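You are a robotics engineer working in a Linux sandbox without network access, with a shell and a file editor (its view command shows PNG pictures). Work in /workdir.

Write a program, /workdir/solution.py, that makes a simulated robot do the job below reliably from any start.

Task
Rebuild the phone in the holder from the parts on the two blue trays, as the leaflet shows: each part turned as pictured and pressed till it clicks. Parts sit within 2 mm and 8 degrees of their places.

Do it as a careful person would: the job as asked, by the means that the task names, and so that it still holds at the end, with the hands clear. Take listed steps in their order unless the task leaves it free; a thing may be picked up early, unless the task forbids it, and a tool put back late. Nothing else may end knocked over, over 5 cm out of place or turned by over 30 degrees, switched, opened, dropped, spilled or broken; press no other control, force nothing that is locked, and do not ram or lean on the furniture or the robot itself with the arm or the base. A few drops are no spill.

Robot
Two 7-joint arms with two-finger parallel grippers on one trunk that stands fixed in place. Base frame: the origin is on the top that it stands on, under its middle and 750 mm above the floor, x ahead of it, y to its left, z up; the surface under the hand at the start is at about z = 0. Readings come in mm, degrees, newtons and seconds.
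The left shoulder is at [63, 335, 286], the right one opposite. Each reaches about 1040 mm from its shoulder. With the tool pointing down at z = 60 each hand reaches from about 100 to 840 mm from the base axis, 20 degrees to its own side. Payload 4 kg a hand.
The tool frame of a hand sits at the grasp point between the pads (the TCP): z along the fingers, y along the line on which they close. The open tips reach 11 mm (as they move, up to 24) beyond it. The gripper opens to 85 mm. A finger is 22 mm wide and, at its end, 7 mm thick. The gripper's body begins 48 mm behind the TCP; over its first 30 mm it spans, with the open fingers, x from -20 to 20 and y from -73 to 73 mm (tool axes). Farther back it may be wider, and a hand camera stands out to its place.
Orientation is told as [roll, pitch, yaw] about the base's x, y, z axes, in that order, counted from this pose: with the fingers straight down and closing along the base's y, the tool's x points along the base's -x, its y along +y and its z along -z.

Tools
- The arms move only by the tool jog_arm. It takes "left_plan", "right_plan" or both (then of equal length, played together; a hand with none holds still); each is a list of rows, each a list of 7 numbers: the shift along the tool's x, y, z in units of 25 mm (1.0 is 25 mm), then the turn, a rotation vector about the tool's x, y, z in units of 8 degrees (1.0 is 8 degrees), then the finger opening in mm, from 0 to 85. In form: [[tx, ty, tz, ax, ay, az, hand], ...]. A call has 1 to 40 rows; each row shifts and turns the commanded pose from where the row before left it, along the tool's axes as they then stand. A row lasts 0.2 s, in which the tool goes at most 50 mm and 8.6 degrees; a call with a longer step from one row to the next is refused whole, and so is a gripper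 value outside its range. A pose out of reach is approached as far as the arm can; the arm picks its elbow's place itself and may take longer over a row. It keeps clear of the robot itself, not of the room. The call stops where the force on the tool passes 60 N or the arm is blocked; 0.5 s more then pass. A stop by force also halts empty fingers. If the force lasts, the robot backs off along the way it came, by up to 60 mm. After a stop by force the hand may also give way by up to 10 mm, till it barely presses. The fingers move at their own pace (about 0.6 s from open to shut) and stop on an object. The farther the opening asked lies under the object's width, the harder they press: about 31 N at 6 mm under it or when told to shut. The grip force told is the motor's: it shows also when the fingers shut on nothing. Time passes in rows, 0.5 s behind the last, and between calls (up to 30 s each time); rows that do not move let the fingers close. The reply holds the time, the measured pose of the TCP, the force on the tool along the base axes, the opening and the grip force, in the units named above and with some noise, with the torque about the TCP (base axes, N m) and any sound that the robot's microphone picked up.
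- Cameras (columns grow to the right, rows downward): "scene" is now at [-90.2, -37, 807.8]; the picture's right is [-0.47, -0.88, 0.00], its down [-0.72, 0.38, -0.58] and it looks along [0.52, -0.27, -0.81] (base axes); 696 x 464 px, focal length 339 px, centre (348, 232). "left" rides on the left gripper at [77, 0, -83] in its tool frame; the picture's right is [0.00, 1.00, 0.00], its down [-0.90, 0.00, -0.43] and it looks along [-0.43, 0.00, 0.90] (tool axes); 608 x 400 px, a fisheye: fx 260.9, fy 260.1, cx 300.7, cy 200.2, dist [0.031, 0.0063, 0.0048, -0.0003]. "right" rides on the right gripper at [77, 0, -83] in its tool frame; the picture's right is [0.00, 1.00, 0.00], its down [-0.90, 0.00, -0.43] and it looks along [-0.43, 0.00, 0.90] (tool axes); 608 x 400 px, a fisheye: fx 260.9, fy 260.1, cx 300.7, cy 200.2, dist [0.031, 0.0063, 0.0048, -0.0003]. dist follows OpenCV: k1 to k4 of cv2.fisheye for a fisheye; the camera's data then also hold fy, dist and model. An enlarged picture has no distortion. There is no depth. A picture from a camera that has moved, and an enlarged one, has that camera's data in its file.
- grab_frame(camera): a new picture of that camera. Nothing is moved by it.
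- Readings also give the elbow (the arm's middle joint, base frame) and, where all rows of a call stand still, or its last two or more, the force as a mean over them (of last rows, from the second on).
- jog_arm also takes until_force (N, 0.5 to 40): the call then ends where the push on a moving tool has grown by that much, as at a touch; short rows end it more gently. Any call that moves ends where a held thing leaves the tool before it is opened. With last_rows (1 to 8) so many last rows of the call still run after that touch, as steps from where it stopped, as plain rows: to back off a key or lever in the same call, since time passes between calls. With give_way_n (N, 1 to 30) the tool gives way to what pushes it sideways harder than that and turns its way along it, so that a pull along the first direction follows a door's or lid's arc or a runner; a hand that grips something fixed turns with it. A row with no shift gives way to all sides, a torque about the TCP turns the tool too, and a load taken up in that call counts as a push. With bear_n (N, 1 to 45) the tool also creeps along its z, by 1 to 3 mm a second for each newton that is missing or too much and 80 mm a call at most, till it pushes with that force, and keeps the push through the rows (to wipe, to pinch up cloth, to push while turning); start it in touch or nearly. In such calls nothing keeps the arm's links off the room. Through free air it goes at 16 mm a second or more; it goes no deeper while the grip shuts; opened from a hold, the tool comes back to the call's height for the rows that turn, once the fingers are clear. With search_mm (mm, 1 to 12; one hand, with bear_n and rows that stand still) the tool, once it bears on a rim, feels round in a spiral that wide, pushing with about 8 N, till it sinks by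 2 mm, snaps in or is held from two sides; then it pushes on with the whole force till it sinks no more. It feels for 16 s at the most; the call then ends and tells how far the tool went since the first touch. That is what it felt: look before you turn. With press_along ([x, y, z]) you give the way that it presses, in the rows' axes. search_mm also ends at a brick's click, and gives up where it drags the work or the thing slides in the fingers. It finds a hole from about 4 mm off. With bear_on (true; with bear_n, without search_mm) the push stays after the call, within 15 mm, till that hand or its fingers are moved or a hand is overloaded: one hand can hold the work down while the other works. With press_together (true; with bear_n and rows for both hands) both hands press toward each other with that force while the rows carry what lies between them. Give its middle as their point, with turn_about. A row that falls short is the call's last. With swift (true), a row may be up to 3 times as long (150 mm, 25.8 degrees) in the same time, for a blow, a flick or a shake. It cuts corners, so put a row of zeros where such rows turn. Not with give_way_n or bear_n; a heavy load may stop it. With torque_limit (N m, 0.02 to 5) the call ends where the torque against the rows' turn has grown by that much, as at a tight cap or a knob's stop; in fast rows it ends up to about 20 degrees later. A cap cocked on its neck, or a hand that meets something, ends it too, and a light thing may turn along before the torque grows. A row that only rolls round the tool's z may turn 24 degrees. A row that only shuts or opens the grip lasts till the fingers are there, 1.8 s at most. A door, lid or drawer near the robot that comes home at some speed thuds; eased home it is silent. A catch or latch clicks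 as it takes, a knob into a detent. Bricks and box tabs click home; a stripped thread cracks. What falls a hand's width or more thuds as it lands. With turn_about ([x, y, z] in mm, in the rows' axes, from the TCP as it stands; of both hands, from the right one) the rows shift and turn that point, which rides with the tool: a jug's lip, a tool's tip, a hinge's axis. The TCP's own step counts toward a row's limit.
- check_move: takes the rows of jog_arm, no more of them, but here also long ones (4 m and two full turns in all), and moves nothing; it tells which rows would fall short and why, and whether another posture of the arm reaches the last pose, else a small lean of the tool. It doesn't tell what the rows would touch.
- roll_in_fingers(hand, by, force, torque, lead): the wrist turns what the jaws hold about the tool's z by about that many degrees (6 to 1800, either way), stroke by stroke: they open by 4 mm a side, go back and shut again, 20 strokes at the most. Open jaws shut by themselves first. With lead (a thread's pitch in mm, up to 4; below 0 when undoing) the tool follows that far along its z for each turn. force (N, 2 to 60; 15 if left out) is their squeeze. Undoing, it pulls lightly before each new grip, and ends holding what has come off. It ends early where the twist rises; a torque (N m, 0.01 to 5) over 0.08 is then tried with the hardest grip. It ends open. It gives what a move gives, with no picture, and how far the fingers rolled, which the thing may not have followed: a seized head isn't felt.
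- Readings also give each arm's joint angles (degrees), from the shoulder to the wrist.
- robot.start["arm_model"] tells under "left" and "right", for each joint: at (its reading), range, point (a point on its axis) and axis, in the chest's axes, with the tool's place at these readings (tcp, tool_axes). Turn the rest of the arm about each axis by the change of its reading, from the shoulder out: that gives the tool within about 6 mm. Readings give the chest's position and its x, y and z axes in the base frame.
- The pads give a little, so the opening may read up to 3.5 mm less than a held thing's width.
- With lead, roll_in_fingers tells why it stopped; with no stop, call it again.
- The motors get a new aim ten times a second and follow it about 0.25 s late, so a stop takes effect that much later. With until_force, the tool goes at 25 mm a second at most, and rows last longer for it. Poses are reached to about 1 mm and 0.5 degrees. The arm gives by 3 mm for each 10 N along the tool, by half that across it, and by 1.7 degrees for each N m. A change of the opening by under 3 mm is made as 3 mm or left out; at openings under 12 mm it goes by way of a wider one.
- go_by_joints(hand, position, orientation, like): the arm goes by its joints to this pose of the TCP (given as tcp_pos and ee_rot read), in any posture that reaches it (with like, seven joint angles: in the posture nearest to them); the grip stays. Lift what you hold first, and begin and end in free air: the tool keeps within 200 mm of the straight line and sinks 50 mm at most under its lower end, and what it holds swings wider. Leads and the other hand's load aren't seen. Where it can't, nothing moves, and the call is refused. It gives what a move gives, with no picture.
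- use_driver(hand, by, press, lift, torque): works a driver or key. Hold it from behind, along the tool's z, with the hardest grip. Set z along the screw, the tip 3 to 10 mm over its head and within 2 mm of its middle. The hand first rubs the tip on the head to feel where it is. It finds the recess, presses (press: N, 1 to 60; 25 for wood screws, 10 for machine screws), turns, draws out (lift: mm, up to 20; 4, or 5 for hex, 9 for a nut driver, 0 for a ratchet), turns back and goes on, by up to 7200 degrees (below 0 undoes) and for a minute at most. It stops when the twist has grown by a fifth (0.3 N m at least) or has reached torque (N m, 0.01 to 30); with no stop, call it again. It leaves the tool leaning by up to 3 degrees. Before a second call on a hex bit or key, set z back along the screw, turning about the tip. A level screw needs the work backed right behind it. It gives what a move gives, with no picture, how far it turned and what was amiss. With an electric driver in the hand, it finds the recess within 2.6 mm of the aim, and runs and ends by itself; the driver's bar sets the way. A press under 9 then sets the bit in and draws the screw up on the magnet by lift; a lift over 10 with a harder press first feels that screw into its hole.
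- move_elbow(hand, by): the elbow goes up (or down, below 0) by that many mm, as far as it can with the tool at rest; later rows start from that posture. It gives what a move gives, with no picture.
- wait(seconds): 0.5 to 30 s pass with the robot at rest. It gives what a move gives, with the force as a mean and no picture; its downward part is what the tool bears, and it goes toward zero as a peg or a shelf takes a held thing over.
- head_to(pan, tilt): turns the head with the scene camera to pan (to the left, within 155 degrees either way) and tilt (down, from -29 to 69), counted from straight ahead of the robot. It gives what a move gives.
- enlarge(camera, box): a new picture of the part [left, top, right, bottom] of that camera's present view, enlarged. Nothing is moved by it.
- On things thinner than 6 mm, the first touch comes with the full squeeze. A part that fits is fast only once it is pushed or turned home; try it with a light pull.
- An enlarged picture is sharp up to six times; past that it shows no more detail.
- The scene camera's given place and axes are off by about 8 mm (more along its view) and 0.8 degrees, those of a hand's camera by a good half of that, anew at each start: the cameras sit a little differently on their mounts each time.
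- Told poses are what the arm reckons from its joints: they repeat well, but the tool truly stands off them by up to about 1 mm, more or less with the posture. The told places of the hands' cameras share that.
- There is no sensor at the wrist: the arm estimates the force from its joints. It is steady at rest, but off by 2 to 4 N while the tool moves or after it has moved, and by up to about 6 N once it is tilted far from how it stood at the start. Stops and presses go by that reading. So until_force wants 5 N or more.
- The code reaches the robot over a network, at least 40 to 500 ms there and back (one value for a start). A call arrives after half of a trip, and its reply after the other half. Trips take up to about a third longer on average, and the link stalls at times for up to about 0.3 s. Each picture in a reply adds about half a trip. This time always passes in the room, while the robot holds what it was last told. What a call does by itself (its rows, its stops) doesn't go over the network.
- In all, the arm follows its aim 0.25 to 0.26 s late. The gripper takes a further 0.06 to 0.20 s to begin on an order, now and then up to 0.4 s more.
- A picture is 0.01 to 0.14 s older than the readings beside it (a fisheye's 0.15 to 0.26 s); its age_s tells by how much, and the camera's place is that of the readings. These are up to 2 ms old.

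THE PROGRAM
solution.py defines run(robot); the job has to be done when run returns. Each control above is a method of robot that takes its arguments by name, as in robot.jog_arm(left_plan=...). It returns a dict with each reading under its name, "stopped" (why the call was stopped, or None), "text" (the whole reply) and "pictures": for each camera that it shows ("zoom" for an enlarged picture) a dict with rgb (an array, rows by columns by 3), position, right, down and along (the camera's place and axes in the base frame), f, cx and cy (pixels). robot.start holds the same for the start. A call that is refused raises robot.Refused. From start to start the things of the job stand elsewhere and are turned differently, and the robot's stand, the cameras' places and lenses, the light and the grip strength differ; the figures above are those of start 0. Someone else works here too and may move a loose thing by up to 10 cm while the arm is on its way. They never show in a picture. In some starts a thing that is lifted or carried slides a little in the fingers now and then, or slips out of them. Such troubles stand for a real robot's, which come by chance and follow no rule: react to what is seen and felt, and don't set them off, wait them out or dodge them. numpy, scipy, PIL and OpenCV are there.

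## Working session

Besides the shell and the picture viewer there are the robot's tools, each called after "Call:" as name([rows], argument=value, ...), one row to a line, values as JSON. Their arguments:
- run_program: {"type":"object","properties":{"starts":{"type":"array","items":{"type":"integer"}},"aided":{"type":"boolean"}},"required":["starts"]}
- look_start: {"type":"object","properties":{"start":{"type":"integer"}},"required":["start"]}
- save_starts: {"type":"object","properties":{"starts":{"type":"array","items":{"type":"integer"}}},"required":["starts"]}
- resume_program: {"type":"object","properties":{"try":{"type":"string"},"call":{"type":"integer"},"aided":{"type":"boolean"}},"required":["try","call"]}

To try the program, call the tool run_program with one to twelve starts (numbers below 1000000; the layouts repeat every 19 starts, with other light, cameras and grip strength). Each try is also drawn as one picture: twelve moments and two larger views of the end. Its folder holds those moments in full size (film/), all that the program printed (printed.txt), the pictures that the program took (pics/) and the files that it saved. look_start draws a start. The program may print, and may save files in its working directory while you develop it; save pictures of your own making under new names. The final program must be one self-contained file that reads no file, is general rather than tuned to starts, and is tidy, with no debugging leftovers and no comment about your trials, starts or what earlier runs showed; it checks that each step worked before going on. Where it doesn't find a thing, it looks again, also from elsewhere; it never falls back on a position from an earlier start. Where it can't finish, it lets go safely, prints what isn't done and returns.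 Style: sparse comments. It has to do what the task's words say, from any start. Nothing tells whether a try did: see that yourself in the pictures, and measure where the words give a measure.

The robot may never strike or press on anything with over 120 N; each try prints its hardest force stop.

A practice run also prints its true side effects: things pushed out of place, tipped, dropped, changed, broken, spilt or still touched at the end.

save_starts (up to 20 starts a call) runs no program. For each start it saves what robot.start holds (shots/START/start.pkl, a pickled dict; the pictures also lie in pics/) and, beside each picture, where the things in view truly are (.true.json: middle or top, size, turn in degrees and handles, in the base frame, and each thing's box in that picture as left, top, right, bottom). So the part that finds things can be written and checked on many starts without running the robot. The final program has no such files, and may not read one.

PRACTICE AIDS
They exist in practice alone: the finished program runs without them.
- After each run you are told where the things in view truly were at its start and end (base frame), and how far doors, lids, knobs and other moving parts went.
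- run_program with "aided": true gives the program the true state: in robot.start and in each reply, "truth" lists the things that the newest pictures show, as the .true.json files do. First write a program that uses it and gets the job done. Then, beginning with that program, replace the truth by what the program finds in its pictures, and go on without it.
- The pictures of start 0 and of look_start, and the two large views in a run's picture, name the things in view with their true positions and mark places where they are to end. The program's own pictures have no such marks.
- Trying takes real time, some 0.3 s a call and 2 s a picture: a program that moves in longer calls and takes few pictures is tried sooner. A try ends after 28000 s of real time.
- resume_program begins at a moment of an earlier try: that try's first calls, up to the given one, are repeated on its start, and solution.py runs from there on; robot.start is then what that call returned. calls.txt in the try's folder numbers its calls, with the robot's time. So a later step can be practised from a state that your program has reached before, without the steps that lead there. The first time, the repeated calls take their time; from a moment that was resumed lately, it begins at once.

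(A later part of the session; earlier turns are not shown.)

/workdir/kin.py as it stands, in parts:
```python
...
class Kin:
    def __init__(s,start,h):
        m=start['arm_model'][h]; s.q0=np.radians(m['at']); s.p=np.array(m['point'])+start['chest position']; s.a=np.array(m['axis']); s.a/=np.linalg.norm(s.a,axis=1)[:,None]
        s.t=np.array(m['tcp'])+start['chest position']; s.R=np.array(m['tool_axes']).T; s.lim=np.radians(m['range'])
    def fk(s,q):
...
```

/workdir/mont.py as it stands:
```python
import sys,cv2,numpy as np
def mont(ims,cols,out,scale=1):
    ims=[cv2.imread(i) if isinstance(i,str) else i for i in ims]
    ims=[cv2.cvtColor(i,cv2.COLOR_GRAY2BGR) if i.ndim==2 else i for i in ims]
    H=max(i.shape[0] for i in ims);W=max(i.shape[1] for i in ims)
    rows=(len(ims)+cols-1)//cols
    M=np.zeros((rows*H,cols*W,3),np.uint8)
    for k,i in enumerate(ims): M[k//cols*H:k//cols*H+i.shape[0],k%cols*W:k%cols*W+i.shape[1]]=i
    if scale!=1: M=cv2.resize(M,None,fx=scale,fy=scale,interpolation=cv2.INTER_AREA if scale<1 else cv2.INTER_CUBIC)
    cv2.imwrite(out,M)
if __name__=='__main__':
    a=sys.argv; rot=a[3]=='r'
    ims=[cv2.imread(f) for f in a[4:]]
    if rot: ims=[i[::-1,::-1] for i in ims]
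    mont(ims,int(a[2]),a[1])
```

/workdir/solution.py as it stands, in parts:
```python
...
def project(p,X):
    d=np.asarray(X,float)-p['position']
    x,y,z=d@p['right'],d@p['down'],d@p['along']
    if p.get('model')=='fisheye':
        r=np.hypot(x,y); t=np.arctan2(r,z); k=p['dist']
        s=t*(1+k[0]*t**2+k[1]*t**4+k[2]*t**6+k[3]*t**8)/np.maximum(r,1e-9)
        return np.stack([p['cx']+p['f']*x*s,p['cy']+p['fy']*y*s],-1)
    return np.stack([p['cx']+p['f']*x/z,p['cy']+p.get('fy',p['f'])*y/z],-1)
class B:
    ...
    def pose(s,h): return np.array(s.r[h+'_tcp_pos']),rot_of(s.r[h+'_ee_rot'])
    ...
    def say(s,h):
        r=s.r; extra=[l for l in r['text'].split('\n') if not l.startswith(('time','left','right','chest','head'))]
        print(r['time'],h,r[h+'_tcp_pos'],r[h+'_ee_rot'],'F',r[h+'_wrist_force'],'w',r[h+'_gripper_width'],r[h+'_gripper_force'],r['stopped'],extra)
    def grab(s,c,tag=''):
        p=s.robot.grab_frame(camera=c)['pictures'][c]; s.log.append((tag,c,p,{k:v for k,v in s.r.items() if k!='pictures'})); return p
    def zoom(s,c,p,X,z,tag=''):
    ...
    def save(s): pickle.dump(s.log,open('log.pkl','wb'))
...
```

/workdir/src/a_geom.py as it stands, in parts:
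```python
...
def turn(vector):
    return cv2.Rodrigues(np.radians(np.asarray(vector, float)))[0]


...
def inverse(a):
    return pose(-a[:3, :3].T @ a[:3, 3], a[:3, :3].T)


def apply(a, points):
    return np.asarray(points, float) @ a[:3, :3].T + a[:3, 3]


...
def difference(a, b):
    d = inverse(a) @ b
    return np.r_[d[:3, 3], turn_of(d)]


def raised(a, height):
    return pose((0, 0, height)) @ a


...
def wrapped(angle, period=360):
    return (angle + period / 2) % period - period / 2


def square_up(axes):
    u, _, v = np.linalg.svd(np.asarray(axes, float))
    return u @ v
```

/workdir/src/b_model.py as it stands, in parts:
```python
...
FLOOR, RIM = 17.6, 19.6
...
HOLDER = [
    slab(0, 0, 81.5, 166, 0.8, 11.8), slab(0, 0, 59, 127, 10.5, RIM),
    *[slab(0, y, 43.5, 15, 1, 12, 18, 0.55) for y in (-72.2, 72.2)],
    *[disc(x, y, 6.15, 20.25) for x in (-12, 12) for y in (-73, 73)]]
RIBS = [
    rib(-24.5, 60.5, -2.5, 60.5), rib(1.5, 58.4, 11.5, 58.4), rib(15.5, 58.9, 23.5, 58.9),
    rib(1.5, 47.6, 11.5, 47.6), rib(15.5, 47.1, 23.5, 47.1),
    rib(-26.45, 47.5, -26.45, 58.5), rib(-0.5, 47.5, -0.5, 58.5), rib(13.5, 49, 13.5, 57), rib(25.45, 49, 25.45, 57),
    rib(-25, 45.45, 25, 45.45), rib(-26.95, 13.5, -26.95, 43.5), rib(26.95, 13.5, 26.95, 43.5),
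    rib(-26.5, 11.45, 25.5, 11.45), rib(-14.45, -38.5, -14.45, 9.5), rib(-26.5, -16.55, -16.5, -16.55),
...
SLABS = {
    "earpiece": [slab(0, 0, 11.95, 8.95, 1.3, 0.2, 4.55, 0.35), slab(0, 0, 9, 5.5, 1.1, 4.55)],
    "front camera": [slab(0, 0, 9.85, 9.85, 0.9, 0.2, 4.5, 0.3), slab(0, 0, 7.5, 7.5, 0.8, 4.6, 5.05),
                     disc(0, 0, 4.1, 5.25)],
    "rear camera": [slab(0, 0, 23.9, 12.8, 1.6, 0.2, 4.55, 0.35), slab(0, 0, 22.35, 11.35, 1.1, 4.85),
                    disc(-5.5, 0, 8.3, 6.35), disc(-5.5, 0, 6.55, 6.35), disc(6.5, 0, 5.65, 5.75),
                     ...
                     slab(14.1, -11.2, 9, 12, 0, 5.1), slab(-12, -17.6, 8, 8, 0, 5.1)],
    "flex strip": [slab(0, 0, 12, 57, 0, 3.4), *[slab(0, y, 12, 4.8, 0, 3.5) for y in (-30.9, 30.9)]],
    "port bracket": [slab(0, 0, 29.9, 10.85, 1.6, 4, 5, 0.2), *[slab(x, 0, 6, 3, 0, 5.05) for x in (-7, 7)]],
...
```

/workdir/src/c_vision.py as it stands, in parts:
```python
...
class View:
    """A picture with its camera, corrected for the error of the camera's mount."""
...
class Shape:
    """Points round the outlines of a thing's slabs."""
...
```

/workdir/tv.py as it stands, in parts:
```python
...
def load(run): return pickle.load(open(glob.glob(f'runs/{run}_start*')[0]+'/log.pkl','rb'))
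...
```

```bash
cd /workdir && sed -i 's/slab(0, 0, 12, 57, 0, 3.4), \*\[slab(0, y, 12, 4.8, 0, 3.5) for y in (-30.9, 30.9)\]/slab(0, 0, 12.1, 57.5, 0, 3.4), *[slab(0, y, 12.1, 5, 0, 3.45) for y in (-31.25, 31.25)]/' src/b_model.py && cat > src/d_arm.py <<'E'
# Moving

DOWN = np.diag([-1.0, 1.0, -1.0])
PAD = 11.0


class Trouble(Exception):
    pass


def tip_length(opening):
    """The fingertips swing on an arc, so their reach beyond the TCP changes with the opening."""
    return np.sqrt(57.5 ** 2 - (opening / 2 - 5.5) ** 2) - 33.1


def between(a, b, step, swing):
    """Poses along the straight way from a to b."""
    shift, spin = b[:3, 3] - a[:3, 3], difference(a, b)[3:]
    count = max(1, int(np.ceil(max(np.linalg.norm(shift) / step, np.linalg.norm(spin) / swing))))
    return [pose(a[:3, 3] + t * shift, a[:3, :3] @ turn(t * spin)) for t in np.arange(1, count + 1) / count]


class Chain:
    """An arm's kinematics, from the robot's own model."""

    def __init__(self, start, side):
        model = start["arm_model"][side]
        chest = pose(start["chest position"], square_up(np.array(start["chest axes"]).T))
        self.at = np.array(model["at"])
        self.limits = np.array(model["range"]).T
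        self.points = apply(chest, model["point"])
        self.axes = np.array(model["axis"]) @ chest[:3, :3].T
        self.axes /= np.linalg.norm(self.axes, axis=1, keepdims=True)
        self.tool = chest @ pose(model["tcp"], square_up(np.array(model["tool_axes"]).T))
        self.shoulder = self.points[1]

    def forward(self, joints):
        carried, points, axes = np.eye(4), [], []
        for point, axis, change in zip(self.points, self.axes, joints - self.at):
            points.append(apply(carried, point))
            axes.append(carried[:3, :3] @ axis)
            spin = turn(axis * change)
            carried = carried @ pose(point - spin @ point, spin)
        return carried @ self.tool, np.array(points), np.array(axes)

    def follow(self, joints, target, free=np.ones(7), rounds=3):
        """The nearest joint angles for the target, or None."""
        for _ in range(rounds + 1):
            tool, points, axes = self.forward(joints)
            spin = cv2.Rodrigues(target[:3, :3] @ tool[:3, :3].T)[0].ravel()
            miss = np.r_[(target[:3, 3] - tool[:3, 3]) / 300, spin]
            if np.abs(miss).max() < 2e-3:
                return joints
            jacobian = np.c_[np.cross(axes, tool[:3, 3] - points) / 300, axes].T * free
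            step = np.degrees(jacobian.T @ np.linalg.solve(jacobian @ jacobian.T + 1e-5 * np.eye(6), miss))
            joints = joints + step * min(1, 30 / np.abs(step).max())
        return None

    def posture(self, target):
        """Joint angles with the elbow straight up, or None."""
        wrist = apply(target, [0, 0, -300]) - self.shoulder
        elbow = self.points[3] - self.shoulder
        bearing = np.degrees(np.arctan2(wrist[1], wrist[0]) - np.arctan2(elbow[1], elbow[0]))
        joints = np.array([self.at[0] + wrapped(bearing) * self.axes[0, 2], 35, 0, 100, 0, 45, 0])
        joints[6] = difference(self.forward(joints)[0], target)[5]
        joints = self.follow(joints, target, np.array([1, 1, 0, 1, 1, 1, 1]), 20)
        return None if joints is None else wrapped(joints)

    def slack(self, joints):
        return float(np.minimum(joints - self.limits[0], self.limits[1] - joints).min())


class Arm:
    def __init__(self, robot, side):
        self.robot, self.side = robot, side
        self.chain = Chain(robot.start, side)
        self.reply = robot.start
        self.opening = 85.0
        self.aim = self.tcp
        self.lag = np.zeros(3)
        self.mount = np.zeros(6)

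    def reading(self, name):
        return np.array(self.reply[f"{self.side}_{name}"], float)

    @property
    def tcp(self):
        axes = Rotation.from_euler("xyz", self.reading("ee_rot"), degrees=True).as_matrix()
        return pose(self.reading("tcp_pos"), axes @ DOWN)

    @property
    def width(self):
        return float(self.reading("gripper_width"))

    def play(self, poses, **options):
        """Runs through the poses, one a row, and tells why it stopped, if it did."""
        for first in range(0, len(poses), 40):
            path = [self.aim] + poses[first:first + 40]
            rows = [[*map(float, difference(a, b) / np.repeat([25, 8], 3)), float(self.opening)]
                    for a, b in zip(path, path[1:])]
            self.reply = self.robot.jog_arm(**{f"{self.side}_plan": rows}, **options)
            self.aim = path[-1]
            if self.reply["stopped"]:
                return self.reply["stopped"]
        return None

    def go(self, *targets, step=45, swing=8):
        poses = [self.aim]
        for target in targets:
            poses += between(poses[-1], pose(self.lag) @ target, step, swing)
        stopped = self.play(poses[1:] + poses[-1:])
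        if stopped:
            self.aim, self.lag = self.tcp, np.zeros(3)
            raise Trouble(f"the {self.side} arm was stopped: {stopped}")
        self.lag += 0.4 * np.clip(self.aim[:3, 3] - self.tcp[:3, 3] - self.lag, -1.5, 1.5)

    def swing_to(self, target, joints):
        turned = Rotation.from_matrix(target[:3, :3] @ DOWN).as_euler("xyz", degrees=True)
        self.reply = self.robot.go_by_joints(hand=self.side, position=target[:3, 3].tolist(),
                                             orientation=turned.tolist(), like=joints.tolist())
        self.aim, self.lag = self.tcp, np.zeros(3)

    def grip(self, opening):
        self.opening = float(np.clip(opening, 0, 85))
        self.play([self.aim] * 2)

    def lower(self, depth, force, step=1.0):
        """Goes straight down until the push has grown by force; tells whether it did."""
        top = self.aim
        stopped = self.play(between(top, raised(top, -depth), step, 8), until_force=force)
        if stopped:
            self.aim = raised(top, self.tcp[2, 3] + self.lag[2] - top[2, 3])
        return bool(stopped)

    def look(self, point, reach):
        """An enlarged picture of all within reach of point."""
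        wide = self.robot.start["pictures"][self.side]
        whole = View(wide, self.mount)
        start = pose(self.robot.start[f"{self.side}_tcp_pos"], Rotation.from_euler(
            "xyz", self.robot.start[f"{self.side}_ee_rot"], degrees=True).as_matrix() @ DOWN)
        camera = self.tcp @ inverse(start) @ whole.camera
        middle = whole.project(point, camera)
        half = np.clip(whole.focal[0] * np.arctan(reach / np.linalg.norm(point - camera[:3, 3])), 50, 195)
        middle = np.clip(middle, half, whole.size - half)
        box = np.rint(np.r_[middle - half, middle + half]).astype(int).tolist()
        return View(self.robot.enlarge(camera=self.side, box=box)["pictures"]["zoom"], self.mount)


E
cat > exp.py <<'E'
import pickle
np.set_printoptions(precision=2,suppress=True,linewidth=200)
LOG=[]
def say(a,tag):
    r=a.reply; extra=[l for l in r['text'].split('\n') if not l.startswith(('time','left','right','chest','head'))]
    print(f"{r['time']:.1f}",tag,a.tcp[:3,3],'aim-tcp',a.aim[:3,3]-a.tcp[:3,3],'F',a.reading('wrist_force'),'w',a.width,a.reading('gripper_force'),extra)
def look(a,X,reach,tag):
    v=a.look(X,reach); LOG.append((tag,v.rgb,v.told,v.focal,v.centre,a.tcp,a.width)); pickle.dump(LOG,open('log.pkl','wb')); return v
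P={'earpiece':((351.8,158.9,-84),(6.5,53,FLOOR),90,9,4.55,2.0),
   'front camera':((358.2,99.3,-84),(19.5,53,FLOOR),90,10,4.5,2.0),
   'rear camera':((345.4,220.5,-84),(-13.5,53,FLOOR),90,13,4.55,2.0),
   'main board':((287.6,-195,-93),(0,28.5,FLOOR),0,52,2.05,1.3)}
def run(robot):
    L=Arm(robot,'left'); a=Arm(robot,'right'); a.mount=np.array([1.92,-2.65,-4.65,.12,-.12,.29])
    L.go(pose((400,480,283),DOWN))
    phone=pose((298.5,-49.1,0),yaw=-90); H=Shape(HOLDER+RIBS)
    for n,((x,y,yaw),seat,axis,w,top,deep) in P.items():
        S=Shape(SLABS[n],.5); part=pose((x,y,13.2),yaw=yaw)
        best=None
        for flip in (0,180):
            hold=pose((0,0,top-deep+tip_length(w)),turn([0,0,axis+90+flip])@DOWN)
            q=a.chain.posture(raised(part@hold,60)); q2=a.chain.posture(phone@pose(seat)@hold); print(n,flip,q,q2)
            if q is not None and abs(q[6]-q2[6])<150 and (best is None or abs(q[6])<best[0]): best=abs(q[6]),hold,q
        _,hold,q=best
        a.opening=w+8
        a.go(raised(a.aim,max(0,100-a.aim[2,3])))
        a.swing_to(raised(part@hold,60),q); say(a,'swung'); print(a.reading('joint angles'))
        a.go(raised(part@hold,15)); say(a,'hover')
        v=look(a,part[:3,3],S.radius+8,n+' hover'); s=fit([v],S,part,[3,3,.01,.01,.01,3],3,3); print('seen',difference(part,s.place),s.share); part=s.place
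        a.go(raised(part@hold,-6)); say(a,'astride')
        a.lower(8,6); say(a,'floor'); floor=a.tcp[2,3]-tip_length(a.width); print('floor',floor)
        a.go(part@hold); say(a,'grip height')
        v=look(a,part[:3,3],S.radius+8,n+' astride'); s=fit([v],S,part,[3,3,.01,.01,.01,3],1,1); print('seen',difference(part,s.place),s.share)
        a.grip(w-7); say(a,'shut')
        v=look(a,part[:3,3],S.radius+8,n+' shut'); s=fit([v],S,part,[3,3,.01,.01,.01,3],1,1); print('seen',difference(part,s.place),s.share)
        held=inverse(a.tcp)@s.place; print('held',difference(inverse(hold),held))
        goal=phone@pose(seat)
        a.go(raised(a.aim,25),raised(goal@inverse(held),20),raised(goal@inverse(held),6)); say(a,'over')
        v=look(a,goal[:3,3],S.radius+22,n+' over'); s=fit([v],S,a.tcp@held,[1,1,.01,.01,.01,2],1,1); print('in hand',difference(a.tcp@held,s.place),s.share)
        held=inverse(a.tcp)@s.place
        f=fit([v],H,phone,[1,1,.01,.01,.01,.1],1,0,screens=[(S,s.place,1)]); print('phone',difference(phone,f.place),f.share,f.count)
        goal=f.place@pose(seat)
        a.go(raised(goal@inverse(held),3)); say(a,'near')
        a.lower(6,6); say(a,'touch'); print('part at',difference(goal,a.tcp@held))
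        if n=='earpiece':
            for k in range(6):
                a.play([raised(a.aim,-1.1)]+[raised(a.aim,-1.1)]*2); say(a,'push')
            a.play([raised(a.aim,6.6)]*2); say(a,'eased')
        look(a,goal[:3,3],S.radius+22,n+' down')
        a.grip(w+3.5); say(a,'open')
        a.go(raised(a.aim,12)); a.grip(0)
        v=look(a,goal[:3,3],S.radius+22,n+' left'); s=fit([v],S,goal,[1,1,.01,.01,.01,2],1,1); print('lies',difference(goal,s.place),s.share)
        a.go(raised(goal@hold,9)); a.lower(12,6); say(a,'on top'); print('top',a.tcp[2,3]-tip_length(a.width))
        for k in range(8):
            a.play([raised(a.aim,-1.1)]+[raised(a.aim,-1.1)]*2); say(a,'push')
        a.go(raised(a.aim,25)); say(a,'up')
        v=look(a,goal[:3,3],S.radius+22,n+' pressed'); s=fit([v],S,goal,[1,1,.01,.01,.01,2],1,1); print('lies',difference(goal,s.place),s.share)
E
cat src/[a-d]_*.py exp.py > solution.py
```

```text
(no output)
```

Call:
run_program(starts=[11])

```text
start 11: the program crashed; ended at 20 s after 12 calls; force stops 0; side effects: none; picture: runs/010_start11/film.png
truly, at the start (base frame, mm): rear camera middle [345.0, 220.0, 16.0], turned -84.0 degrees; earpiece middle [352.0, 158.0, 15.0], turned -84.0 degrees; front camera middle [358.0, 98.0, 16.0], turned -84.0 degrees; main board middle [287.0, -196.0, 15.0], turned -93.0 degrees; shield can middle [289.0, 214.0, 14.0], turned -84.0 degrees; charging board middle [294.0, 152.0, 16.0], turned -84.0 degrees; loudspeaker middle [302.0, 92.0, 16.0], turned -84.0 degrees; sim reader middle [234.0, 208.0, 15.0], turned -84.0 degrees; vibration motor middle [240.0, 146.0, 15.0], turned -84.0 degrees; slim battery middle [289.0, -273.0, 16.0], turned -93.0 degrees; flex strip middle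 [199.0, -268.0, 15.0], turned -93.0 degrees; board cover middle [203.0, -191.0, 15.0], turned -93.0 degrees; port bracket middle [247.0, 86.0, 15.0], turned -84.0 degrees; teal back cover middle [241.0, -352.0, 16.0], turned -93.0 degrees; phone leaflet middle [548.0, -155.0, 133.0], turned -85.0 degrees; thumb nut middle [386.0, 296.0, 14.0], turned -90.0 degrees
truly, at the end (base frame, mm): rear camera middle [345.0, 220.0, 16.0], turned -84.0 degrees; earpiece middle [352.0, 158.0, 15.0], turned -84.0 degrees; front camera middle [358.0, 98.0, 16.0], turned -84.0 degrees; main board middle [287.0, -196.0, 15.0], turned -93.0 degrees; shield can middle [289.0, 214.0, 14.0], turned -84.0 degrees; charging board middle [294.0, 152.0, 16.0], turned -84.0 degrees; loudspeaker middle [302.0, 92.0, 16.0], turned -84.0 degrees; sim reader middle [234.0, 208.0, 15.0], turned -84.0 degrees; vibration motor middle [240.0, 146.0, 15.0], turned -84.0 degrees; slim battery middle [289.0, -273.0, 16.0], turned -93.0 degrees; flex strip middle [199.0, -268.0, 15.0], turned -93.0 degrees; board cover middle [203.0, -191.0, 15.0], turned -93.0 degrees; port bracket middle [247.0, 86.0, 15.0], turned -84.0 degrees; teal back cover middle [241.0, -352.0, 16.0], turned -93.0 degrees; small blue kitting tray middle [294.0, 152.0, 8.0], turned -84.0 degrees; thumb nut middle [329.0, 296.0, 14.0], turned -90.0 degrees
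earpiece 0 [  59.02   46.06    0.     76.31    0.     57.63 -143.05] [  43.06   35.67    0.    114.87    0.     29.46 -133.09]
earpiece 180 [59.02 46.07  0.   76.29  0.   57.64 36.95] [ 43.07  35.67   0.   114.86   0.    29.47  46.9 ]
10.1 swung [351.5 158.7 100.1] aim-tcp [0. 0. 0.] F [ 0.8 -0.5  0.7] w 17.2 0.0 []
[58.3 46.1 -1.2 76.2  0.9 57.6 36.2]
11.2 hover [352.2 158.4  54.8] aim-tcp [-0.4   0.5   0.34] F [-2.1  0.3  0.3] w 17.2 0.0 []
seen [ 0.16  0.24  0.   -0.   -0.    0.18] 0.8837545147971356
12.6 astride [352.7 158.8  34.4] aim-tcp [-0.81  0.16 -0.12] F [-0.9 -0.4  1.7] w 17.2 0.0 []
14.8 floor [352.3 158.8  29.2] aim-tcp [-0.41  0.16 -2.92] F [-0.5 -1.1  6.7] w 17.2 0.1 []
floor 4.883626028806038
15.9 grip height [352.1 158.6  39.5] aim-tcp [-0.47  0.35  0.67] F [0.6 1.  0.6] w 17.2 0.0 []
seen [-0.11 -0.    0.    0.   -0.   -0.24] 0.9698265194695556
18.2 shut [352.1 159.6  40.8] aim-tcp [-0.47 -0.65 -0.63] F [0.2 0.4 3.6] w 8.2 0.3 []
seen [-0.65  0.14 -0.    0.    0.    0.5 ] 0.78527802033406
held [-0.02  0.05 -0.66  0.1   0.4   0.28]
Traceback (most recent call last):
  File "solution.py", line 557, in run
    a.go(raised(a.aim,25),raised(goal@inverse(held),20),raised(goal@inverse(held),6)); say(a,'over')
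    ~~~~^^^^^^^^^^^^^^^^^^^^^^^^^^^^^^^^^^^^^^^^^^^^^^^^^^^^^^^^^^^^^^^^^^^^^^^^^^^^^
  File "solution.py", line 485, in go
    raise Trouble(f"the {self.side} arm was stopped: {stopped}")
<run_path>.Trouble: the right arm was stopped: stopped in row 2 (right hand): the held thing left the tool; the commanded pose is now the measured one
```

```bash
cd /workdir && cat runs/010_start11/calls.txt | cut -c1-260; ls runs/010_start11/pics runs/010_start11/film; python - <<'E'
import pickle,cv2,numpy as np
from mont import mont
L=pickle.load(open('runs/010_start11/log.pkl','rb'))
mont([np.ascontiguousarray(l[1][::-1,::-1,::-1]) for l in L],3,'tmp/a.png')
E
```

```text
1 2.2 s jog_arm
2 4.0 s jog_arm
3 10.1 s go_by_joints
4 11.2 s jog_arm
5 11.3 s enlarge
6 12.6 s jog_arm
7 14.8 s jog_arm
8 15.9 s jog_arm
9 16.1 s enlarge
10 18.2 s jog_arm
11 18.4 s enlarge
12 19.7 s jog_arm
runs/010_start11/film:
00_0s.png
01_0s.png
02_10s.png
03_10s.png
04_10s.png
05_10s.png
06_16s.png
07_16s.png
08_16s.png
09_16s.png
10_20s.png
11_20s.png

runs/010_start11/pics:
000_left.json
000_left.png
000_right.json
000_right.png
000_scene.json
000_scene.png
006_zoom.json
006_zoom.png
011_zoom.json
011_zoom.png
013_zoom.json
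013_zoom.png
```

View /workdir/tmp/a.png

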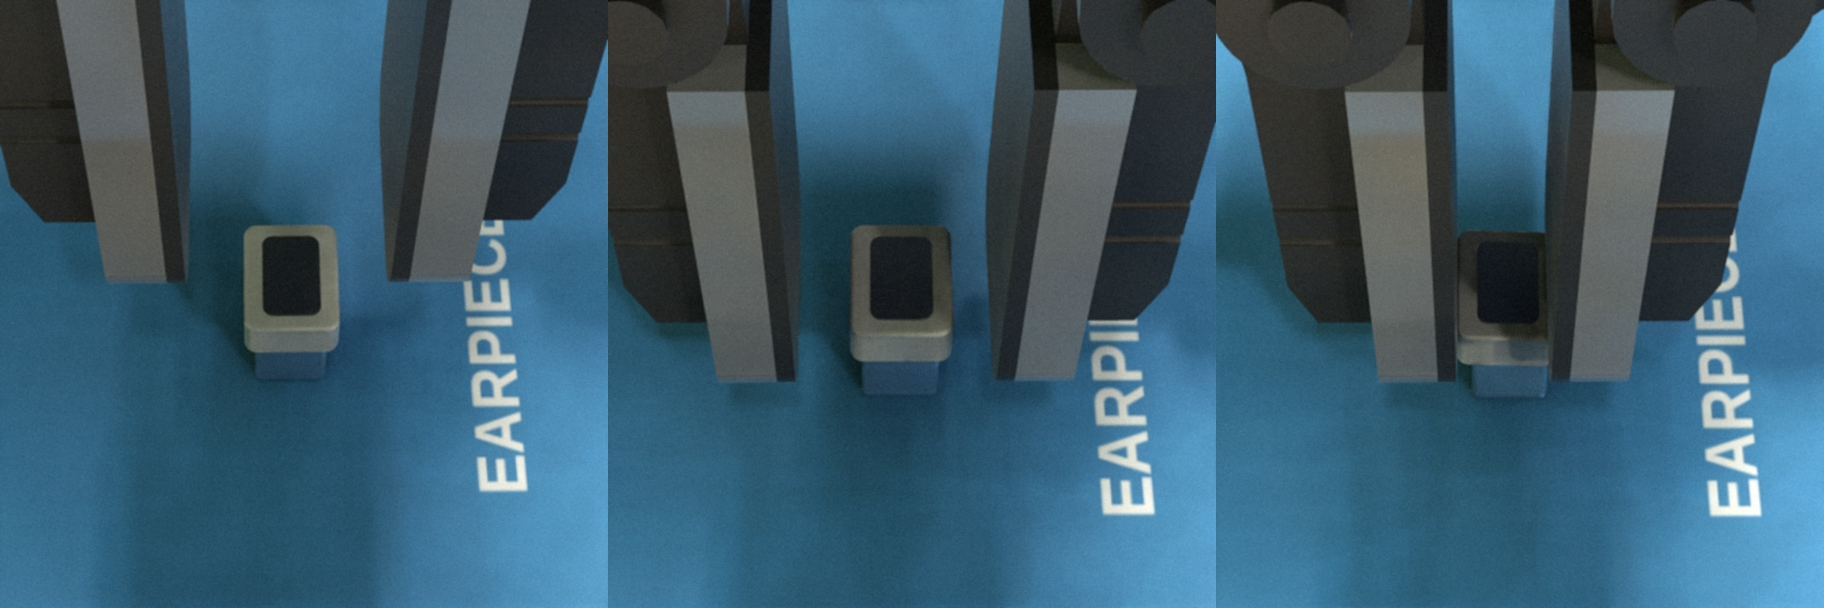

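```bash
cd /workdir && cat > exp0.py <<'E'
import pickle
np.set_printoptions(precision=2,suppress=True,linewidth=200)
LOG=[]
def say(a,tag):
    r=a.reply; extra=[l for l in r['text'].split('\n') if not l.startswith(('time','left','right','chest','head'))]
    print(f"{r['time']:.1f}",tag,a.tcp[:3,3],'aim-tcp',a.aim[:3,3]-a.tcp[:3,3],'F',a.reading('wrist_force'),'w',a.width,a.reading('gripper_force'),extra)
def look(a,X,reach,tag):
    v=a.look(X,reach); LOG.append((tag,v.rgb,v.told,v.focal,v.centre,a.tcp,a.width)); pickle.dump(LOG,open('log.pkl','wb')); return v
E
cat > exp.py <<'E'
def run(robot):
    print(robot.start.keys())
    a=Arm(robot,'right'); a.mount=np.array([1.92,-2.65,-4.65,.12,-.12,.29]); a.opening=17
    say(a,'start')
    for k in range(3):
        a.play([a.aim]); say(a,'still')
    for k in range(3):
        a.grip(21); say(a,'21')
        a.grip(17); say(a,'17')
    a.grip(2); say(a,'shut')
    for k in range(3):
        a.reply=robot.wait(seconds=.5); say(a,'wait')
    a.play([a.aim]); say(a,'still')
    a.grip(17); say(a,'17')
    a.grip(0); say(a,'shut')
    a.reply=robot.wait(seconds=.5); say(a,'wait')
    a.grip(17); say(a,'17')
    a.play([raised(a.aim,-1.5)]*2); say(a,'lower')
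    a.grip(2); say(a,'shut')
    a.reply=robot.wait(seconds=.5); say(a,'wait')
    for k in range(5):
        a.play([raised(a.aim,2)]*2); say(a,'up')
E
cat src/[a-d]_*.py exp0.py exp.py > solution.py
```

```text
(no output)
```

Call:
resume_program(try="010_start11", call=8)

```text
start 11: the program ran to its end; ended at 46 s after 26 calls; force stops 0; side effects: rb ear is still touched; picture: runs/011_start11/film.png
truly, at the start (base frame, mm): rear camera middle [345.0, 220.0, 16.0], turned -84.0 degrees; earpiece middle [352.0, 158.0, 15.0], turned -84.0 degrees; front camera middle [358.0, 98.0, 16.0], turned -84.0 degrees; main board middle [287.0, -196.0, 15.0], turned -93.0 degrees; shield can middle [289.0, 214.0, 14.0], turned -84.0 degrees; charging board middle [294.0, 152.0, 16.0], turned -84.0 degrees; loudspeaker middle [302.0, 92.0, 16.0], turned -84.0 degrees; sim reader middle [234.0, 208.0, 15.0], turned -84.0 degrees; vibration motor middle [240.0, 146.0, 15.0], turned -84.0 degrees; slim battery middle [289.0, -273.0, 16.0], turned -93.0 degrees; flex strip middle [199.0, -268.0, 15.0], turned -93.0 degrees; board cover middle [203.0, -191.0, 15.0], turned -93.0 degrees; port bracket middle [247.0, 86.0, 15.0], turned -84.0 degrees; teal back cover middle [241.0, -352.0, 16.0], turned -93.0 degrees; phone leaflet middle [548.0, -155.0, 133.0], turned -85.0 degrees; thumb nut middle [386.0, 296.0, 14.0], turned -90.0 degrees
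truly, at the end (base frame, mm): rear camera middle [345.0, 220.0, 16.0], turned -84.0 degrees; earpiece middle [352.0, 158.0, 25.0], turned -84.0 degrees; front camera middle [358.0, 98.0, 16.0], turned -84.0 degrees; main board middle [287.0, -196.0, 15.0], turned -93.0 degrees; shield can middle [289.0, 214.0, 14.0], turned -84.0 degrees; charging board middle [294.0, 152.0, 16.0], turned -84.0 degrees; loudspeaker middle [303.0, 92.0, 16.0], turned -84.0 degrees; sim reader middle [234.0, 208.0, 15.0], turned -84.0 degrees; vibration motor middle [240.0, 146.0, 15.0], turned -84.0 degrees; slim battery middle [289.0, -273.0, 16.0], turned -93.0 degrees; flex strip middle [199.0, -268.0, 15.0], turned -93.0 degrees; board cover middle [203.0, -191.0, 15.0], turned -93.0 degrees; port bracket middle [247.0, 86.0, 15.0], turned -84.0 degrees; teal back cover middle [241.0, -352.0, 16.0], turned -93.0 degrees; small blue kitting tray middle [294.0, 152.0, 8.0], turned -84.0 degrees; thumb nut middle [329.0, 296.0, 14.0], turned -90.0 degrees
gripper_force', 'right_joint angles', 'right_elbow', "right joints allow a turn about the tool's z of", 'chest position', 'chest axes', 'head pan, tilt', 'pictures', 'arm_model'])
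15.9 start [352.  158.6  39.5] aim-tcp [0. 0. 0.] F [0.6 1.  0.6] w 17.2 0.0 []
16.8 still [352.  158.6  39.6] aim-tcp [ 0.   0.  -0.1] F [0.6 0.9 0.6] w 17.2 0.0 []
17.6 still [352.  158.6  39.5] aim-tcp [0. 0. 0.] F [0.5 1.  0.5] w 17.2 0.0 []
18.5 still [352.  158.6  39.6] aim-tcp [ 0.   0.  -0.1] F [0.7 1.  0.6] w 17.2 0.0 []
19.8 21 [351.9 158.6  40.6] aim-tcp [ 0.1  0.  -1.1] F [ 0.6  2.1 -0.8] w 20.7 0.1 []
20.8 17 [351.9 158.6  40.5] aim-tcp [ 0.1  0.  -1. ] F [ 0.6  2.1 -0.8] w 17.2 0.0 []
22.1 21 [351.9 158.6  40.5] aim-tcp [ 0.1  0.  -1. ] F [ 0.7  2.  -0.9] w 20.7 0.0 []
23.1 17 [351.9 158.6  40.5] aim-tcp [ 0.1  0.  -1. ] F [ 0.7  2.  -0.8] w 17.2 0.0 []
24.4 21 [351.9 158.6  40.5] aim-tcp [ 0.1  0.  -1. ] F [ 0.6  1.9 -0.9] w 20.7 0.0 []
25.5 17 [351.9 158.6  40.5] aim-tcp [ 0.1  0.  -1. ] F [ 0.7  1.9 -0.8] w 17.2 0.0 []
26.8 shut [352.2 159.1  41.3] aim-tcp [-0.2 -0.5 -1.8] F [ 0.4 -0.8  5.8] w 0.8 0.0 []
27.9 wait [352.  158.8  41.2] aim-tcp [ 0.  -0.2 -1.7] F [-0.7 -1.4  3.6] w 0.0 23.8 []
29.1 wait [352.  159.3  41.3] aim-tcp [ 0.  -0.7 -1.8] F [-0.6  0.1  5.3] w 0.0 0.1 []
30.3 wait [351.9 159.3  41.1] aim-tcp [ 0.1 -0.7 -1.6] F [-0.9  0.   3.4] w 0.0 3.9 []
31.6 still [352.  159.3  41.1] aim-tcp [ 0.  -0.7 -1.6] F [-0.8  0.2  3.6] w 0.0 24.4 []
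32.9 17 [351.8 159.3  40. ] aim-tcp [ 0.2 -0.7 -0.5] F [-1.3  0.1  2. ] w 16.8 0.1 []
34.4 shut [352.  159.6  41. ] aim-tcp [ 0.  -1.  -1.5] F [0.4 1.5 2.9] w 0.0 23.8 []
35.5 wait [352.  159.6  41. ] aim-tcp [ 0.  -1.  -1.5] F [0.4 1.5 3.1] w 0.0 23.8 []
36.8 17 [351.9 158.9  40.4] aim-tcp [ 0.1 -0.3 -0.9] F [-0.8  0.5  0.9] w 16.8 0.1 []
37.9 lower [351.6 158.9  39.1] aim-tcp [ 0.4 -0.3 -1.1] F [-1.9  0.4  2. ] w 16.8 0.1 []
39.2 shut [351.6 159.   38.6] aim-tcp [ 0.4 -0.4 -0.6] F [-1.5  1.7  2.2] w 9.0 26.1 []
40.3 wait [351.6 159.   38.6] aim-tcp [ 0.4 -0.4 -0.6] F [-1.4  1.6  2.1] w 9.0 25.9 []
41.4 up [351.7 158.7  40.9] aim-tcp [ 0.3 -0.1 -0.9] F [-0.2  0.8  1. ] w 9.0 25.9 []
42.5 up [351.7 158.8  42.7] aim-tcp [ 0.3 -0.2 -0.7] F [0.4 1.1 0.3] w 9.0 26.1 []
43.6 up [351.7 158.7  44.8] aim-tcp [ 0.3 -0.1 -0.8] F [-1.   0.6  1.2] w 9.0 26.1 []
44.7 up [351.6 158.8  46.7] aim-tcp [ 0.4 -0.2 -0.7] F [ 0.  -0.1  0. ] w 9.0 25.9 []
45.7 up [351.7 158.8  48.8] aim-tcp [ 0.3 -0.2 -0.8] F [-1.3  0.  -0.4] w 9.0 25.9 []
```

```bash
cd /workdir && cat > exp.py <<'E'
def run(robot):
    a=Arm(robot,'right'); a.mount=np.array([1.92,-2.65,-4.65,.12,-.12,.29]); a.opening=17
    a.play([raised(a.aim,25)]*2); home=a.aim; rng=np.random.default_rng(0); D=[]
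    for k in range(60):
        t=pose(rng.uniform(-1,1,3)*(12 if k%2 else 3))@home; d=t[:3,3]-a.aim[:3,3]; row=[*d]
        a.play([t]*(1+k%3)); row+=[*(a.tcp[:3,3]-t[:3,3])]
        a.play([t]); row+=[*(a.tcp[:3,3]-t[:3,3])]
        a.grip(38-a.opening); row+=[*(a.tcp[:3,3]-t[:3,3])]
        D.append(row)
    np.save('D.npy',D); print(np.array(D))
E
cat src/[a-d]_*.py exp0.py exp.py > solution.py
```

```text
(no output)
```

Call:
resume_program(try="010_start11", call=8)

```text
start 11: the program ran to its end; ended at 206 s after 181 calls; force stops 0; side effects: none; picture: runs/012_start11/film.png
truly, at the start (base frame, mm): rear camera middle [345.0, 220.0, 16.0], turned -84.0 degrees; earpiece middle [352.0, 158.0, 15.0], turned -84.0 degrees; front camera middle [358.0, 98.0, 16.0], turned -84.0 degrees; main board middle [287.0, -196.0, 15.0], turned -93.0 degrees; shield can middle [289.0, 214.0, 14.0], turned -84.0 degrees; charging board middle [294.0, 152.0, 16.0], turned -84.0 degrees; loudspeaker middle [302.0, 92.0, 16.0], turned -84.0 degrees; sim reader middle [234.0, 208.0, 15.0], turned -84.0 degrees; vibration motor middle [240.0, 146.0, 15.0], turned -84.0 degrees; slim battery middle [289.0, -273.0, 16.0], turned -93.0 degrees; flex strip middle [199.0, -268.0, 15.0], turned -93.0 degrees; board cover middle [203.0, -191.0, 15.0], turned -93.0 degrees; port bracket middle [247.0, 86.0, 15.0], turned -84.0 degrees; teal back cover middle [241.0, -352.0, 16.0], turned -93.0 degrees; phone leaflet middle [548.0, -155.0, 133.0], turned -85.0 degrees; thumb nut middle [386.0, 296.0, 14.0], turned -90.0 degrees
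truly, at the end (base frame, mm): rear camera middle [345.0, 220.0, 16.0], turned -84.0 degrees; earpiece middle [352.0, 158.0, 15.0], turned -84.0 degrees; front camera middle [358.0, 98.0, 16.0], turned -84.0 degrees; main board middle [287.0, -196.0, 15.0], turned -93.0 degrees; shield can middle [289.0, 214.0, 14.0], turned -84.0 degrees; charging board middle [294.0, 152.0, 16.0], turned -84.0 degrees; loudspeaker middle [302.0, 92.0, 16.0], turned -84.0 degrees; sim reader middle [234.0, 208.0, 15.0], turned -84.0 degrees; vibration motor middle [240.0, 146.0, 15.0], turned -84.0 degrees; slim battery middle [289.0, -273.0, 16.0], turned -93.0 degrees; flex strip middle [199.0, -268.0, 15.0], turned -93.0 degrees; board cover middle [203.0, -191.0, 15.0], turned -93.0 degrees; port bracket middle [247.0, 86.0, 15.0], turned -84.0 degrees; teal back cover middle [241.0, -352.0, 16.0], turned -93.0 degrees; small blue kitting tray middle [294.0, 152.0, 8.0], turned -84.0 degrees; thumb nut middle [386.0, 296.0, 14.0], turned -90.0 degrees
-0.33   0.45   1.43  -0.43   0.35   1.33  -0.43   0.35   1.23]
 [-10.83  -8.71  -8.63  -0.59   0.46   0.96  -0.59   0.46   0.86  -0.59   0.56   0.86]
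 [  9.84  -3.32  -8.76  -0.34   0.98   0.62  -0.54   0.88   0.82  -0.24   0.78   0.82]
 [ -5.93   3.02   5.02  -0.71   0.56   1.2   -0.51   0.46   1.3   -0.51   0.46   1.2 ]
 [ -0.88  -3.92  11.75  -0.73   0.27   0.56  -0.63   0.27   0.46  -0.63   0.27   0.46]
 [ -3.69   2.77  -9.66  -0.24   1.01   0.71  -0.24   0.81   1.01  -0.24   0.81   1.01]
 [ -8.56   3.87 -12.3    0.02   0.64   0.72   0.02   0.64   1.02   0.02   0.64   0.92]
 [ 12.87  -5.18  14.19  -0.45   0.82   1.23  -0.55   0.82   1.03  -0.55   0.82   1.03]
 [-11.96   8.12 -12.97  -0.49   0.11   0.8   -0.49   0.21   1.3   -0.39   0.61   1.  ]
 [  9.48  -8.61  13.2   -0.37   0.32   0.6   -0.37   0.42   0.7   -0.37   0.42   0.6 ]
 [  2.43  -5.37  -9.    -0.39   0.29   1.4   -0.49   0.29   1.4   -0.49   0.29   1.4 ]
 [  0.84   4.14   3.95  -0.83   1.14   1.05  -0.83   0.74   0.75  -0.83   0.84   0.75]
 [ -7.41   3.71   3.55  -0.52   0.63   0.8   -0.42   0.63   0.9   -0.42   0.63   0.8 ]
 [  6.94  -1.7   -2.57  -0.26   0.74   0.67  -0.36   0.74   0.67  -0.36   0.74   0.67]
 [ -3.95   7.27   4.31  -0.71   0.17   0.46  -0.41   0.47   0.26  -0.41   0.47   0.26]
 [  4.84  -8.42  -2.72  -0.65   0.58   1.38  -0.65   0.58   1.28  -0.65   0.58   1.18]
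 [ -0.5    9.14  -8.82  -0.25   0.34   0.51  -0.25   0.24   0.61  -0.25   0.34   0.61]
 [ -2.82  -5.9    5.77  -0.24   0.14   0.24  -0.34   0.54   0.64  -0.34   0.54   0.54]
 [  8.31  -4.49  10.66  -0.94   0.73   0.78   0.06   0.43   0.78   0.06   0.33   0.68]
 [-10.69   1.22 -10.44  -0.26   0.51   1.23  -0.26   0.51   1.13  -0.26   0.41   1.03]
 [  6.6   -4.62   7.39  -0.56   0.93   1.24  -0.66   0.93   0.84  -0.66   0.93   0.84]
 [ -1.     3.19  -2.67  -0.66   0.64   0.51  -0.46   0.54   0.81  -0.46   0.54   0.81]
 [-13.24  -0.62  -3.87  -0.53   0.26   1.39  -0.53   0.26   1.19  -0.43   0.26   1.19]
 [ 10.51   5.72   3.34  -0.43   0.14   0.75  -0.33   0.24   0.95  -0.33   0.24   0.95]
 [ -4.52  -8.38   7.06  -0.61   0.62   1.19  -0.61   0.62   0.89  -0.61   0.62   0.79]
 [  6.88   5.59  -9.65  -0.19   0.54   0.53  -0.19   0.54   0.63  -0.19   0.54   0.53]
 [  9.59  -4.48  -6.68  -0.48   0.82   0.61  -0.28   0.92   1.01  -0.38   0.92   1.01]
 [ -9.6    6.29   8.62   0.32   0.93   0.59   0.32   0.73   0.39   0.32   0.73   0.39]
 [  8.72   8.34   4.95  -0.4    0.88   0.64  -0.3    0.88   0.84  -0.4    0.88   0.84]]
```

```bash
cd /workdir && python - <<'E'
import numpy as np
np.set_printoptions(precision=2,suppress=True,linewidth=200)
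D=np.load('runs/012_start11/D.npy'); d=D[:,:3]; u=d/np.linalg.norm(d,axis=1)[:,None]
for n,s in (('move',3),('still',6),('grip',9)):
    E=D[:,s:s+3]; m=E.mean(0); print(n,m,E.std(0),'along',((E-m)*u).sum(1).mean(),'auto',[round(np.corrcoef(E[1:,i],E[:-1,i])[0,1],2) for i in range(3)])
    for k in range(3): print('   rows',k+1,E[k::3].std(0),((E-m)*u).sum(1)[k::3].mean())
print((D[:,6:9]-D[:,3:6]).std(0),(D[:,9:]-D[:,6:9]).std(0))
for k in range(3): print(k,(D[k::3,6:9]-D[k::3,3:6]).std(0))
print(np.sort(np.linalg.norm(D[:,9:]-D[:,6:9],axis=1)))
print(np.sort(np.linalg.norm(D[:,6:9]-D[:,3:6],axis=1)))
E
```

```text
move [-0.3   0.45  0.79] [0.3  0.32 0.34] along 0.023772510124020384 auto [np.float64(0.19), np.float64(0.05), np.float64(-0.05)]
   rows 1 [0.28 0.41 0.33] -0.0477441522747313
   rows 2 [0.35 0.27 0.32] 0.02829040109228455
   rows 3 [0.24 0.26 0.31] 0.0907712815545079
still [-0.27  0.44  0.8 ] [0.27 0.27 0.32] along -0.07813542516046795 auto [np.float64(0.32), np.float64(0.13), np.float64(-0.09)]
   rows 1 [0.22 0.31 0.35] -0.1966530868815799
   rows 2 [0.31 0.22 0.29] -0.06598670883182661
   rows 3 [0.25 0.25 0.26] 0.02823352023200269
grip [-0.26  0.45  0.81] [0.27 0.27 0.31] along -0.027847500912744804 auto [np.float64(0.25), np.float64(0.15), np.float64(-0.06)]
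   rows 1 [0.25 0.3  0.39] -0.059161345570717214
   rows 2 [0.31 0.23 0.26] -0.05888941756238999
   rows 3 [0.24 0.25 0.26] 0.034508260394872835
[0.18 0.14 0.22] [0.07 0.07 0.25]
0 [0.19 0.21 0.27]
1 [0.22 0.09 0.22]
2 [0.07 0.07 0.14]
[0.   0.   0.   0.   0.   0.   0.   0.   0.   0.   0.   0.   0.   0.   0.   0.   0.   0.   0.   0.   0.   0.   0.1  0.1  0.1  0.1  0.1  0.1  0.1  0.1  0.1  0.1  0.1  0.1  0.1  0.1  0.1  0.1  0.1
 0.1  0.1  0.1  0.1  0.1  0.1  0.1  0.1  0.1  0.1  0.1  0.1  0.1  0.14 0.14 0.17 0.32 0.51 1.04 1.1  1.14]
[0.   0.1  0.1  0.1  0.1  0.1  0.1  0.1  0.1  0.14 0.14 0.14 0.14 0.14 0.14 0.14 0.14 0.14 0.17 0.17 0.2  0.2  0.2  0.2  0.2  0.22 0.22 0.22 0.24 0.24 0.24 0.24 0.28 0.28 0.28 0.28 0.3  0.3  0.3
 0.3  0.3  0.3  0.3  0.32 0.33 0.36 0.36 0.37 0.37 0.41 0.41 0.41 0.46 0.47 0.49 0.5  0.5  0.51 0.57 1.04]
```

```bash
cd /workdir && python - <<'E'
s=open('src/d_arm.py').read()
s=s.replace('''    def swing_to(''','''    def settle(self, target, leeway=(0.4, 0.4, 0.4), tries=12):
        """Each move ends a little off, so hop back until the readings are within leeway, in the tool's axes."""
        self.go(target)
        for attempt in range(tries):
            if (np.abs(difference(target, self.tcp)[:3]) <= np.array(leeway) * (1 + attempt / tries)).all():
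                return
            self.go(raised(target, 2.5), target)

    def swing_to(''').replace("self.lag += 0.4 *","self.lag += 0.15 *")
open('src/d_arm.py','w').write(s)
E
cat > exp.py <<'E'
def run(robot):
    a=Arm(robot,'right'); a.mount=np.array([1.92,-2.65,-4.65,.12,-.12,.29]); a.opening=17
    a.aim=pose((-.47,.35,.67))@a.aim
    base=pose((351.8,158.9,0),a.aim[:3,:3])
    a.go(raised(base,48)); a.grip(0); a.lower(12,6); say(a,'top'); print(a.tcp[2,3]-tip_length(0))
    a.go(raised(base,48)); a.grip(17)
    for ask in (7.5,2):
      for d in (2.5,2.1,1.8,1.5,1.2,.9):
        a.settle(raised(base,17.45-d+24.39),(.4,.4,.12)); z=a.tcp[2,3]
        a.grip(ask); say(a,f'ask {ask} depth {17.45+24.39-z:.2f}')
        a.reply=robot.wait(seconds=.5); say(a,'   wait')
        a.grip(17)
E
cat src/[a-d]_*.py exp0.py exp.py > solution.py
```

```text
(no output)
```

Call:
resume_program(try="010_start11", call=8)

```text
start 11: the program ran to its end; ended at 149 s after 104 calls; force stops 0; side effects: none; picture: runs/013_start11/film.png
truly, at the start (base frame, mm): rear camera middle [345.0, 220.0, 16.0], turned -84.0 degrees; earpiece middle [352.0, 158.0, 15.0], turned -84.0 degrees; front camera middle [358.0, 98.0, 16.0], turned -84.0 degrees; main board middle [287.0, -196.0, 15.0], turned -93.0 degrees; shield can middle [289.0, 214.0, 14.0], turned -84.0 degrees; charging board middle [294.0, 152.0, 16.0], turned -84.0 degrees; loudspeaker middle [302.0, 92.0, 16.0], turned -84.0 degrees; sim reader middle [234.0, 208.0, 15.0], turned -84.0 degrees; vibration motor middle [240.0, 146.0, 15.0], turned -84.0 degrees; slim battery middle [289.0, -273.0, 16.0], turned -93.0 degrees; flex strip middle [199.0, -268.0, 15.0], turned -93.0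 degrees; board cover middle [203.0, -191.0, 15.0], turned -93.0 degrees; port bracket middle [247.0, 86.0, 15.0], turned -84.0 degrees; teal back cover middle [241.0, -352.0, 16.0], turned -93.0 degrees; phone leaflet middle [548.0, -155.0, 133.0], turned -85.0 degrees; thumb nut middle [386.0, 296.0, 14.0], turned -90.0 degrees
truly, at the end (base frame, mm): rear camera middle [345.0, 220.0, 16.0], turned -84.0 degrees; earpiece middle [352.0, 158.0, 15.0], turned -86.0 degrees; front camera middle [358.0, 98.0, 16.0], turned -84.0 degrees; main board middle [287.0, -196.0, 15.0], turned -93.0 degrees; shield can middle [290.0, 214.0, 14.0], turned -84.0 degrees; charging board middle [295.0, 152.0, 16.0], turned -84.0 degrees; loudspeaker middle [303.0, 92.0, 16.0], turned -84.0 degrees; sim reader middle [234.0, 208.0, 15.0], turned -84.0 degrees; vibration motor middle [241.0, 146.0, 15.0], turned -84.0 degrees; slim battery middle [289.0, -273.0, 16.0], turned -93.0 degrees; flex strip middle [199.0, -268.0, 15.0], turned -93.0 degrees; board cover middle [203.0, -191.0, 15.0], turned -93.0 degrees; port bracket middle [247.0, 87.0, 15.0], turned -84.0 degrees; teal back cover middle [241.0, -352.0, 16.0], turned -93.0 degrees; small blue kitting tray middle [294.0, 152.0, 8.0], turned -84.0 degrees; thumb nut middle [329.0, 296.0, 14.0], turned -90.0 degrees
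orce on the tool changed by as much as was asked; the commanded pose now lies on the row's line, as far along as the tool got"]
16.86364791498326
34.9 ask 7.5 depth 2.64 [351.9 158.3  39. ] aim-tcp [-0.53  0.84  0.28] F [-1.8  0.6 -0.5] w 9.4 23.2 []
36.1    wait [351.9 158.3  39. ] aim-tcp [-0.53  0.84  0.28] F [-1.7  0.5 -0.4] w 9.0 23.1 []
46.1 ask 7.5 depth 1.94 [352.2 159.5  40.4] aim-tcp [-0.85 -0.34 -0.63] F [-1.3 -0.8  0.6] w 8.6 0.2 []
47.2    wait [352.2 159.4  40.3] aim-tcp [-0.85 -0.25 -0.53] F [-1.2 -0.6  0.6] w 8.6 0.3 []
54.7 ask 7.5 depth 1.94 [351.6 159.1  41.2] aim-tcp [-0.43 -0.12 -1.1 ] F [-0.1  0.9  3. ] w 6.2 0.1 []
55.8    wait [351.6 159.1  41.2] aim-tcp [-0.43 -0.12 -1.1 ] F [-0.2  0.9  3.1] w 6.2 0.1 []
60.9 ask 7.5 depth 1.54 [351.6 159.2  41. ] aim-tcp [-0.34 -0.28 -0.56] F [-1.1  0.9  0.4] w 7.0 0.1 []
62.1    wait [351.6 159.2  41. ] aim-tcp [-0.34 -0.28 -0.56] F [-0.9  1.3  0.6] w 7.0 0.1 []
70.8 ask 7.5 depth 1.04 [351.6 158.8  41.4] aim-tcp [-0.08  0.21 -0.86] F [0.6 0.8 1.9] w 6.2 0.0 []
71.9    wait [351.5 158.7  41.4] aim-tcp [ 0.02  0.31 -0.86] F [0.6 1.  2. ] w 6.2 0.0 []
78.1 ask 7.5 depth 0.84 [351.5 158.9  41.3] aim-tcp [ 0.2   0.17 -0.56] F [-0.4 -0.3  0.6] w 6.6 0.3 []
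79.2    wait [351.6 158.9  41.3] aim-tcp [ 0.1   0.17 -0.56] F [-0.2 -0.4  0.5] w 6.6 0.1 []
90.7 ask 2 depth 2.54 [352.1 158.9  39.5] aim-tcp [-0.39  0.18 -0.39] F [-0.3  1.   0.6] w 9.0 26.1 []
91.8    wait [352.1 158.9  39.5] aim-tcp [-0.39  0.18 -0.39] F [-0.4  1.   0.6] w 9.0 25.6 []
98.3 ask 2 depth 2.04 [352.1 159.1  41.2] aim-tcp [-0.45 -0.02 -1.61] F [-1.  -1.2  4.5] w 0.0 0.0 []
99.5    wait [352.3 159.2  41.1] aim-tcp [-0.65 -0.12 -1.51] F [-1.   0.   4.3] w 0.0 18.0 []
111.2 ask 2 depth 1.74 [351.9 159.2  41. ] aim-tcp [-0.59 -0.04 -0.98] F [0.3 1.1 2.9] w 0.0 23.5 []
112.4    wait [351.9 159.2  41. ] aim-tcp [-0.59 -0.04 -0.98] F [0.4 1.1 2.8] w 0.0 23.8 []
116.8 ask 2 depth 1.54 [351.7 159.1  41. ] aim-tcp [-0.45  0.04 -0.69] F [-0.9  0.3  3.1] w 0.0 24.0 []
118.0    wait [351.7 159.1  41. ] aim-tcp [-0.45  0.04 -0.69] F [-0.8  0.3  3.2] w 0.0 24.2 []
128.0 ask 2 depth 1.24 [351.8 159.4  41.3] aim-tcp [-0.22 -0.18 -0.73] F [0.4 1.2 1.7] w 1.2 0.2 []
129.1    wait [351.8 159.4  41.4] aim-tcp [-0.22 -0.18 -0.83] F [-0.6 -0.6  4.5] w 0.8 0.0 []
146.7 ask 2 depth 0.94 [352.1 159.3  41.4] aim-tcp [-0.54 -0.22 -0.46] F [-0.1 -1.8  3.3] w 2.0 0.0 []
147.9    wait [351.9 158.9  41.5] aim-tcp [-0.34  0.18 -0.56] F [-0.5  0.   0.4] w 1.6 0.1 []
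```

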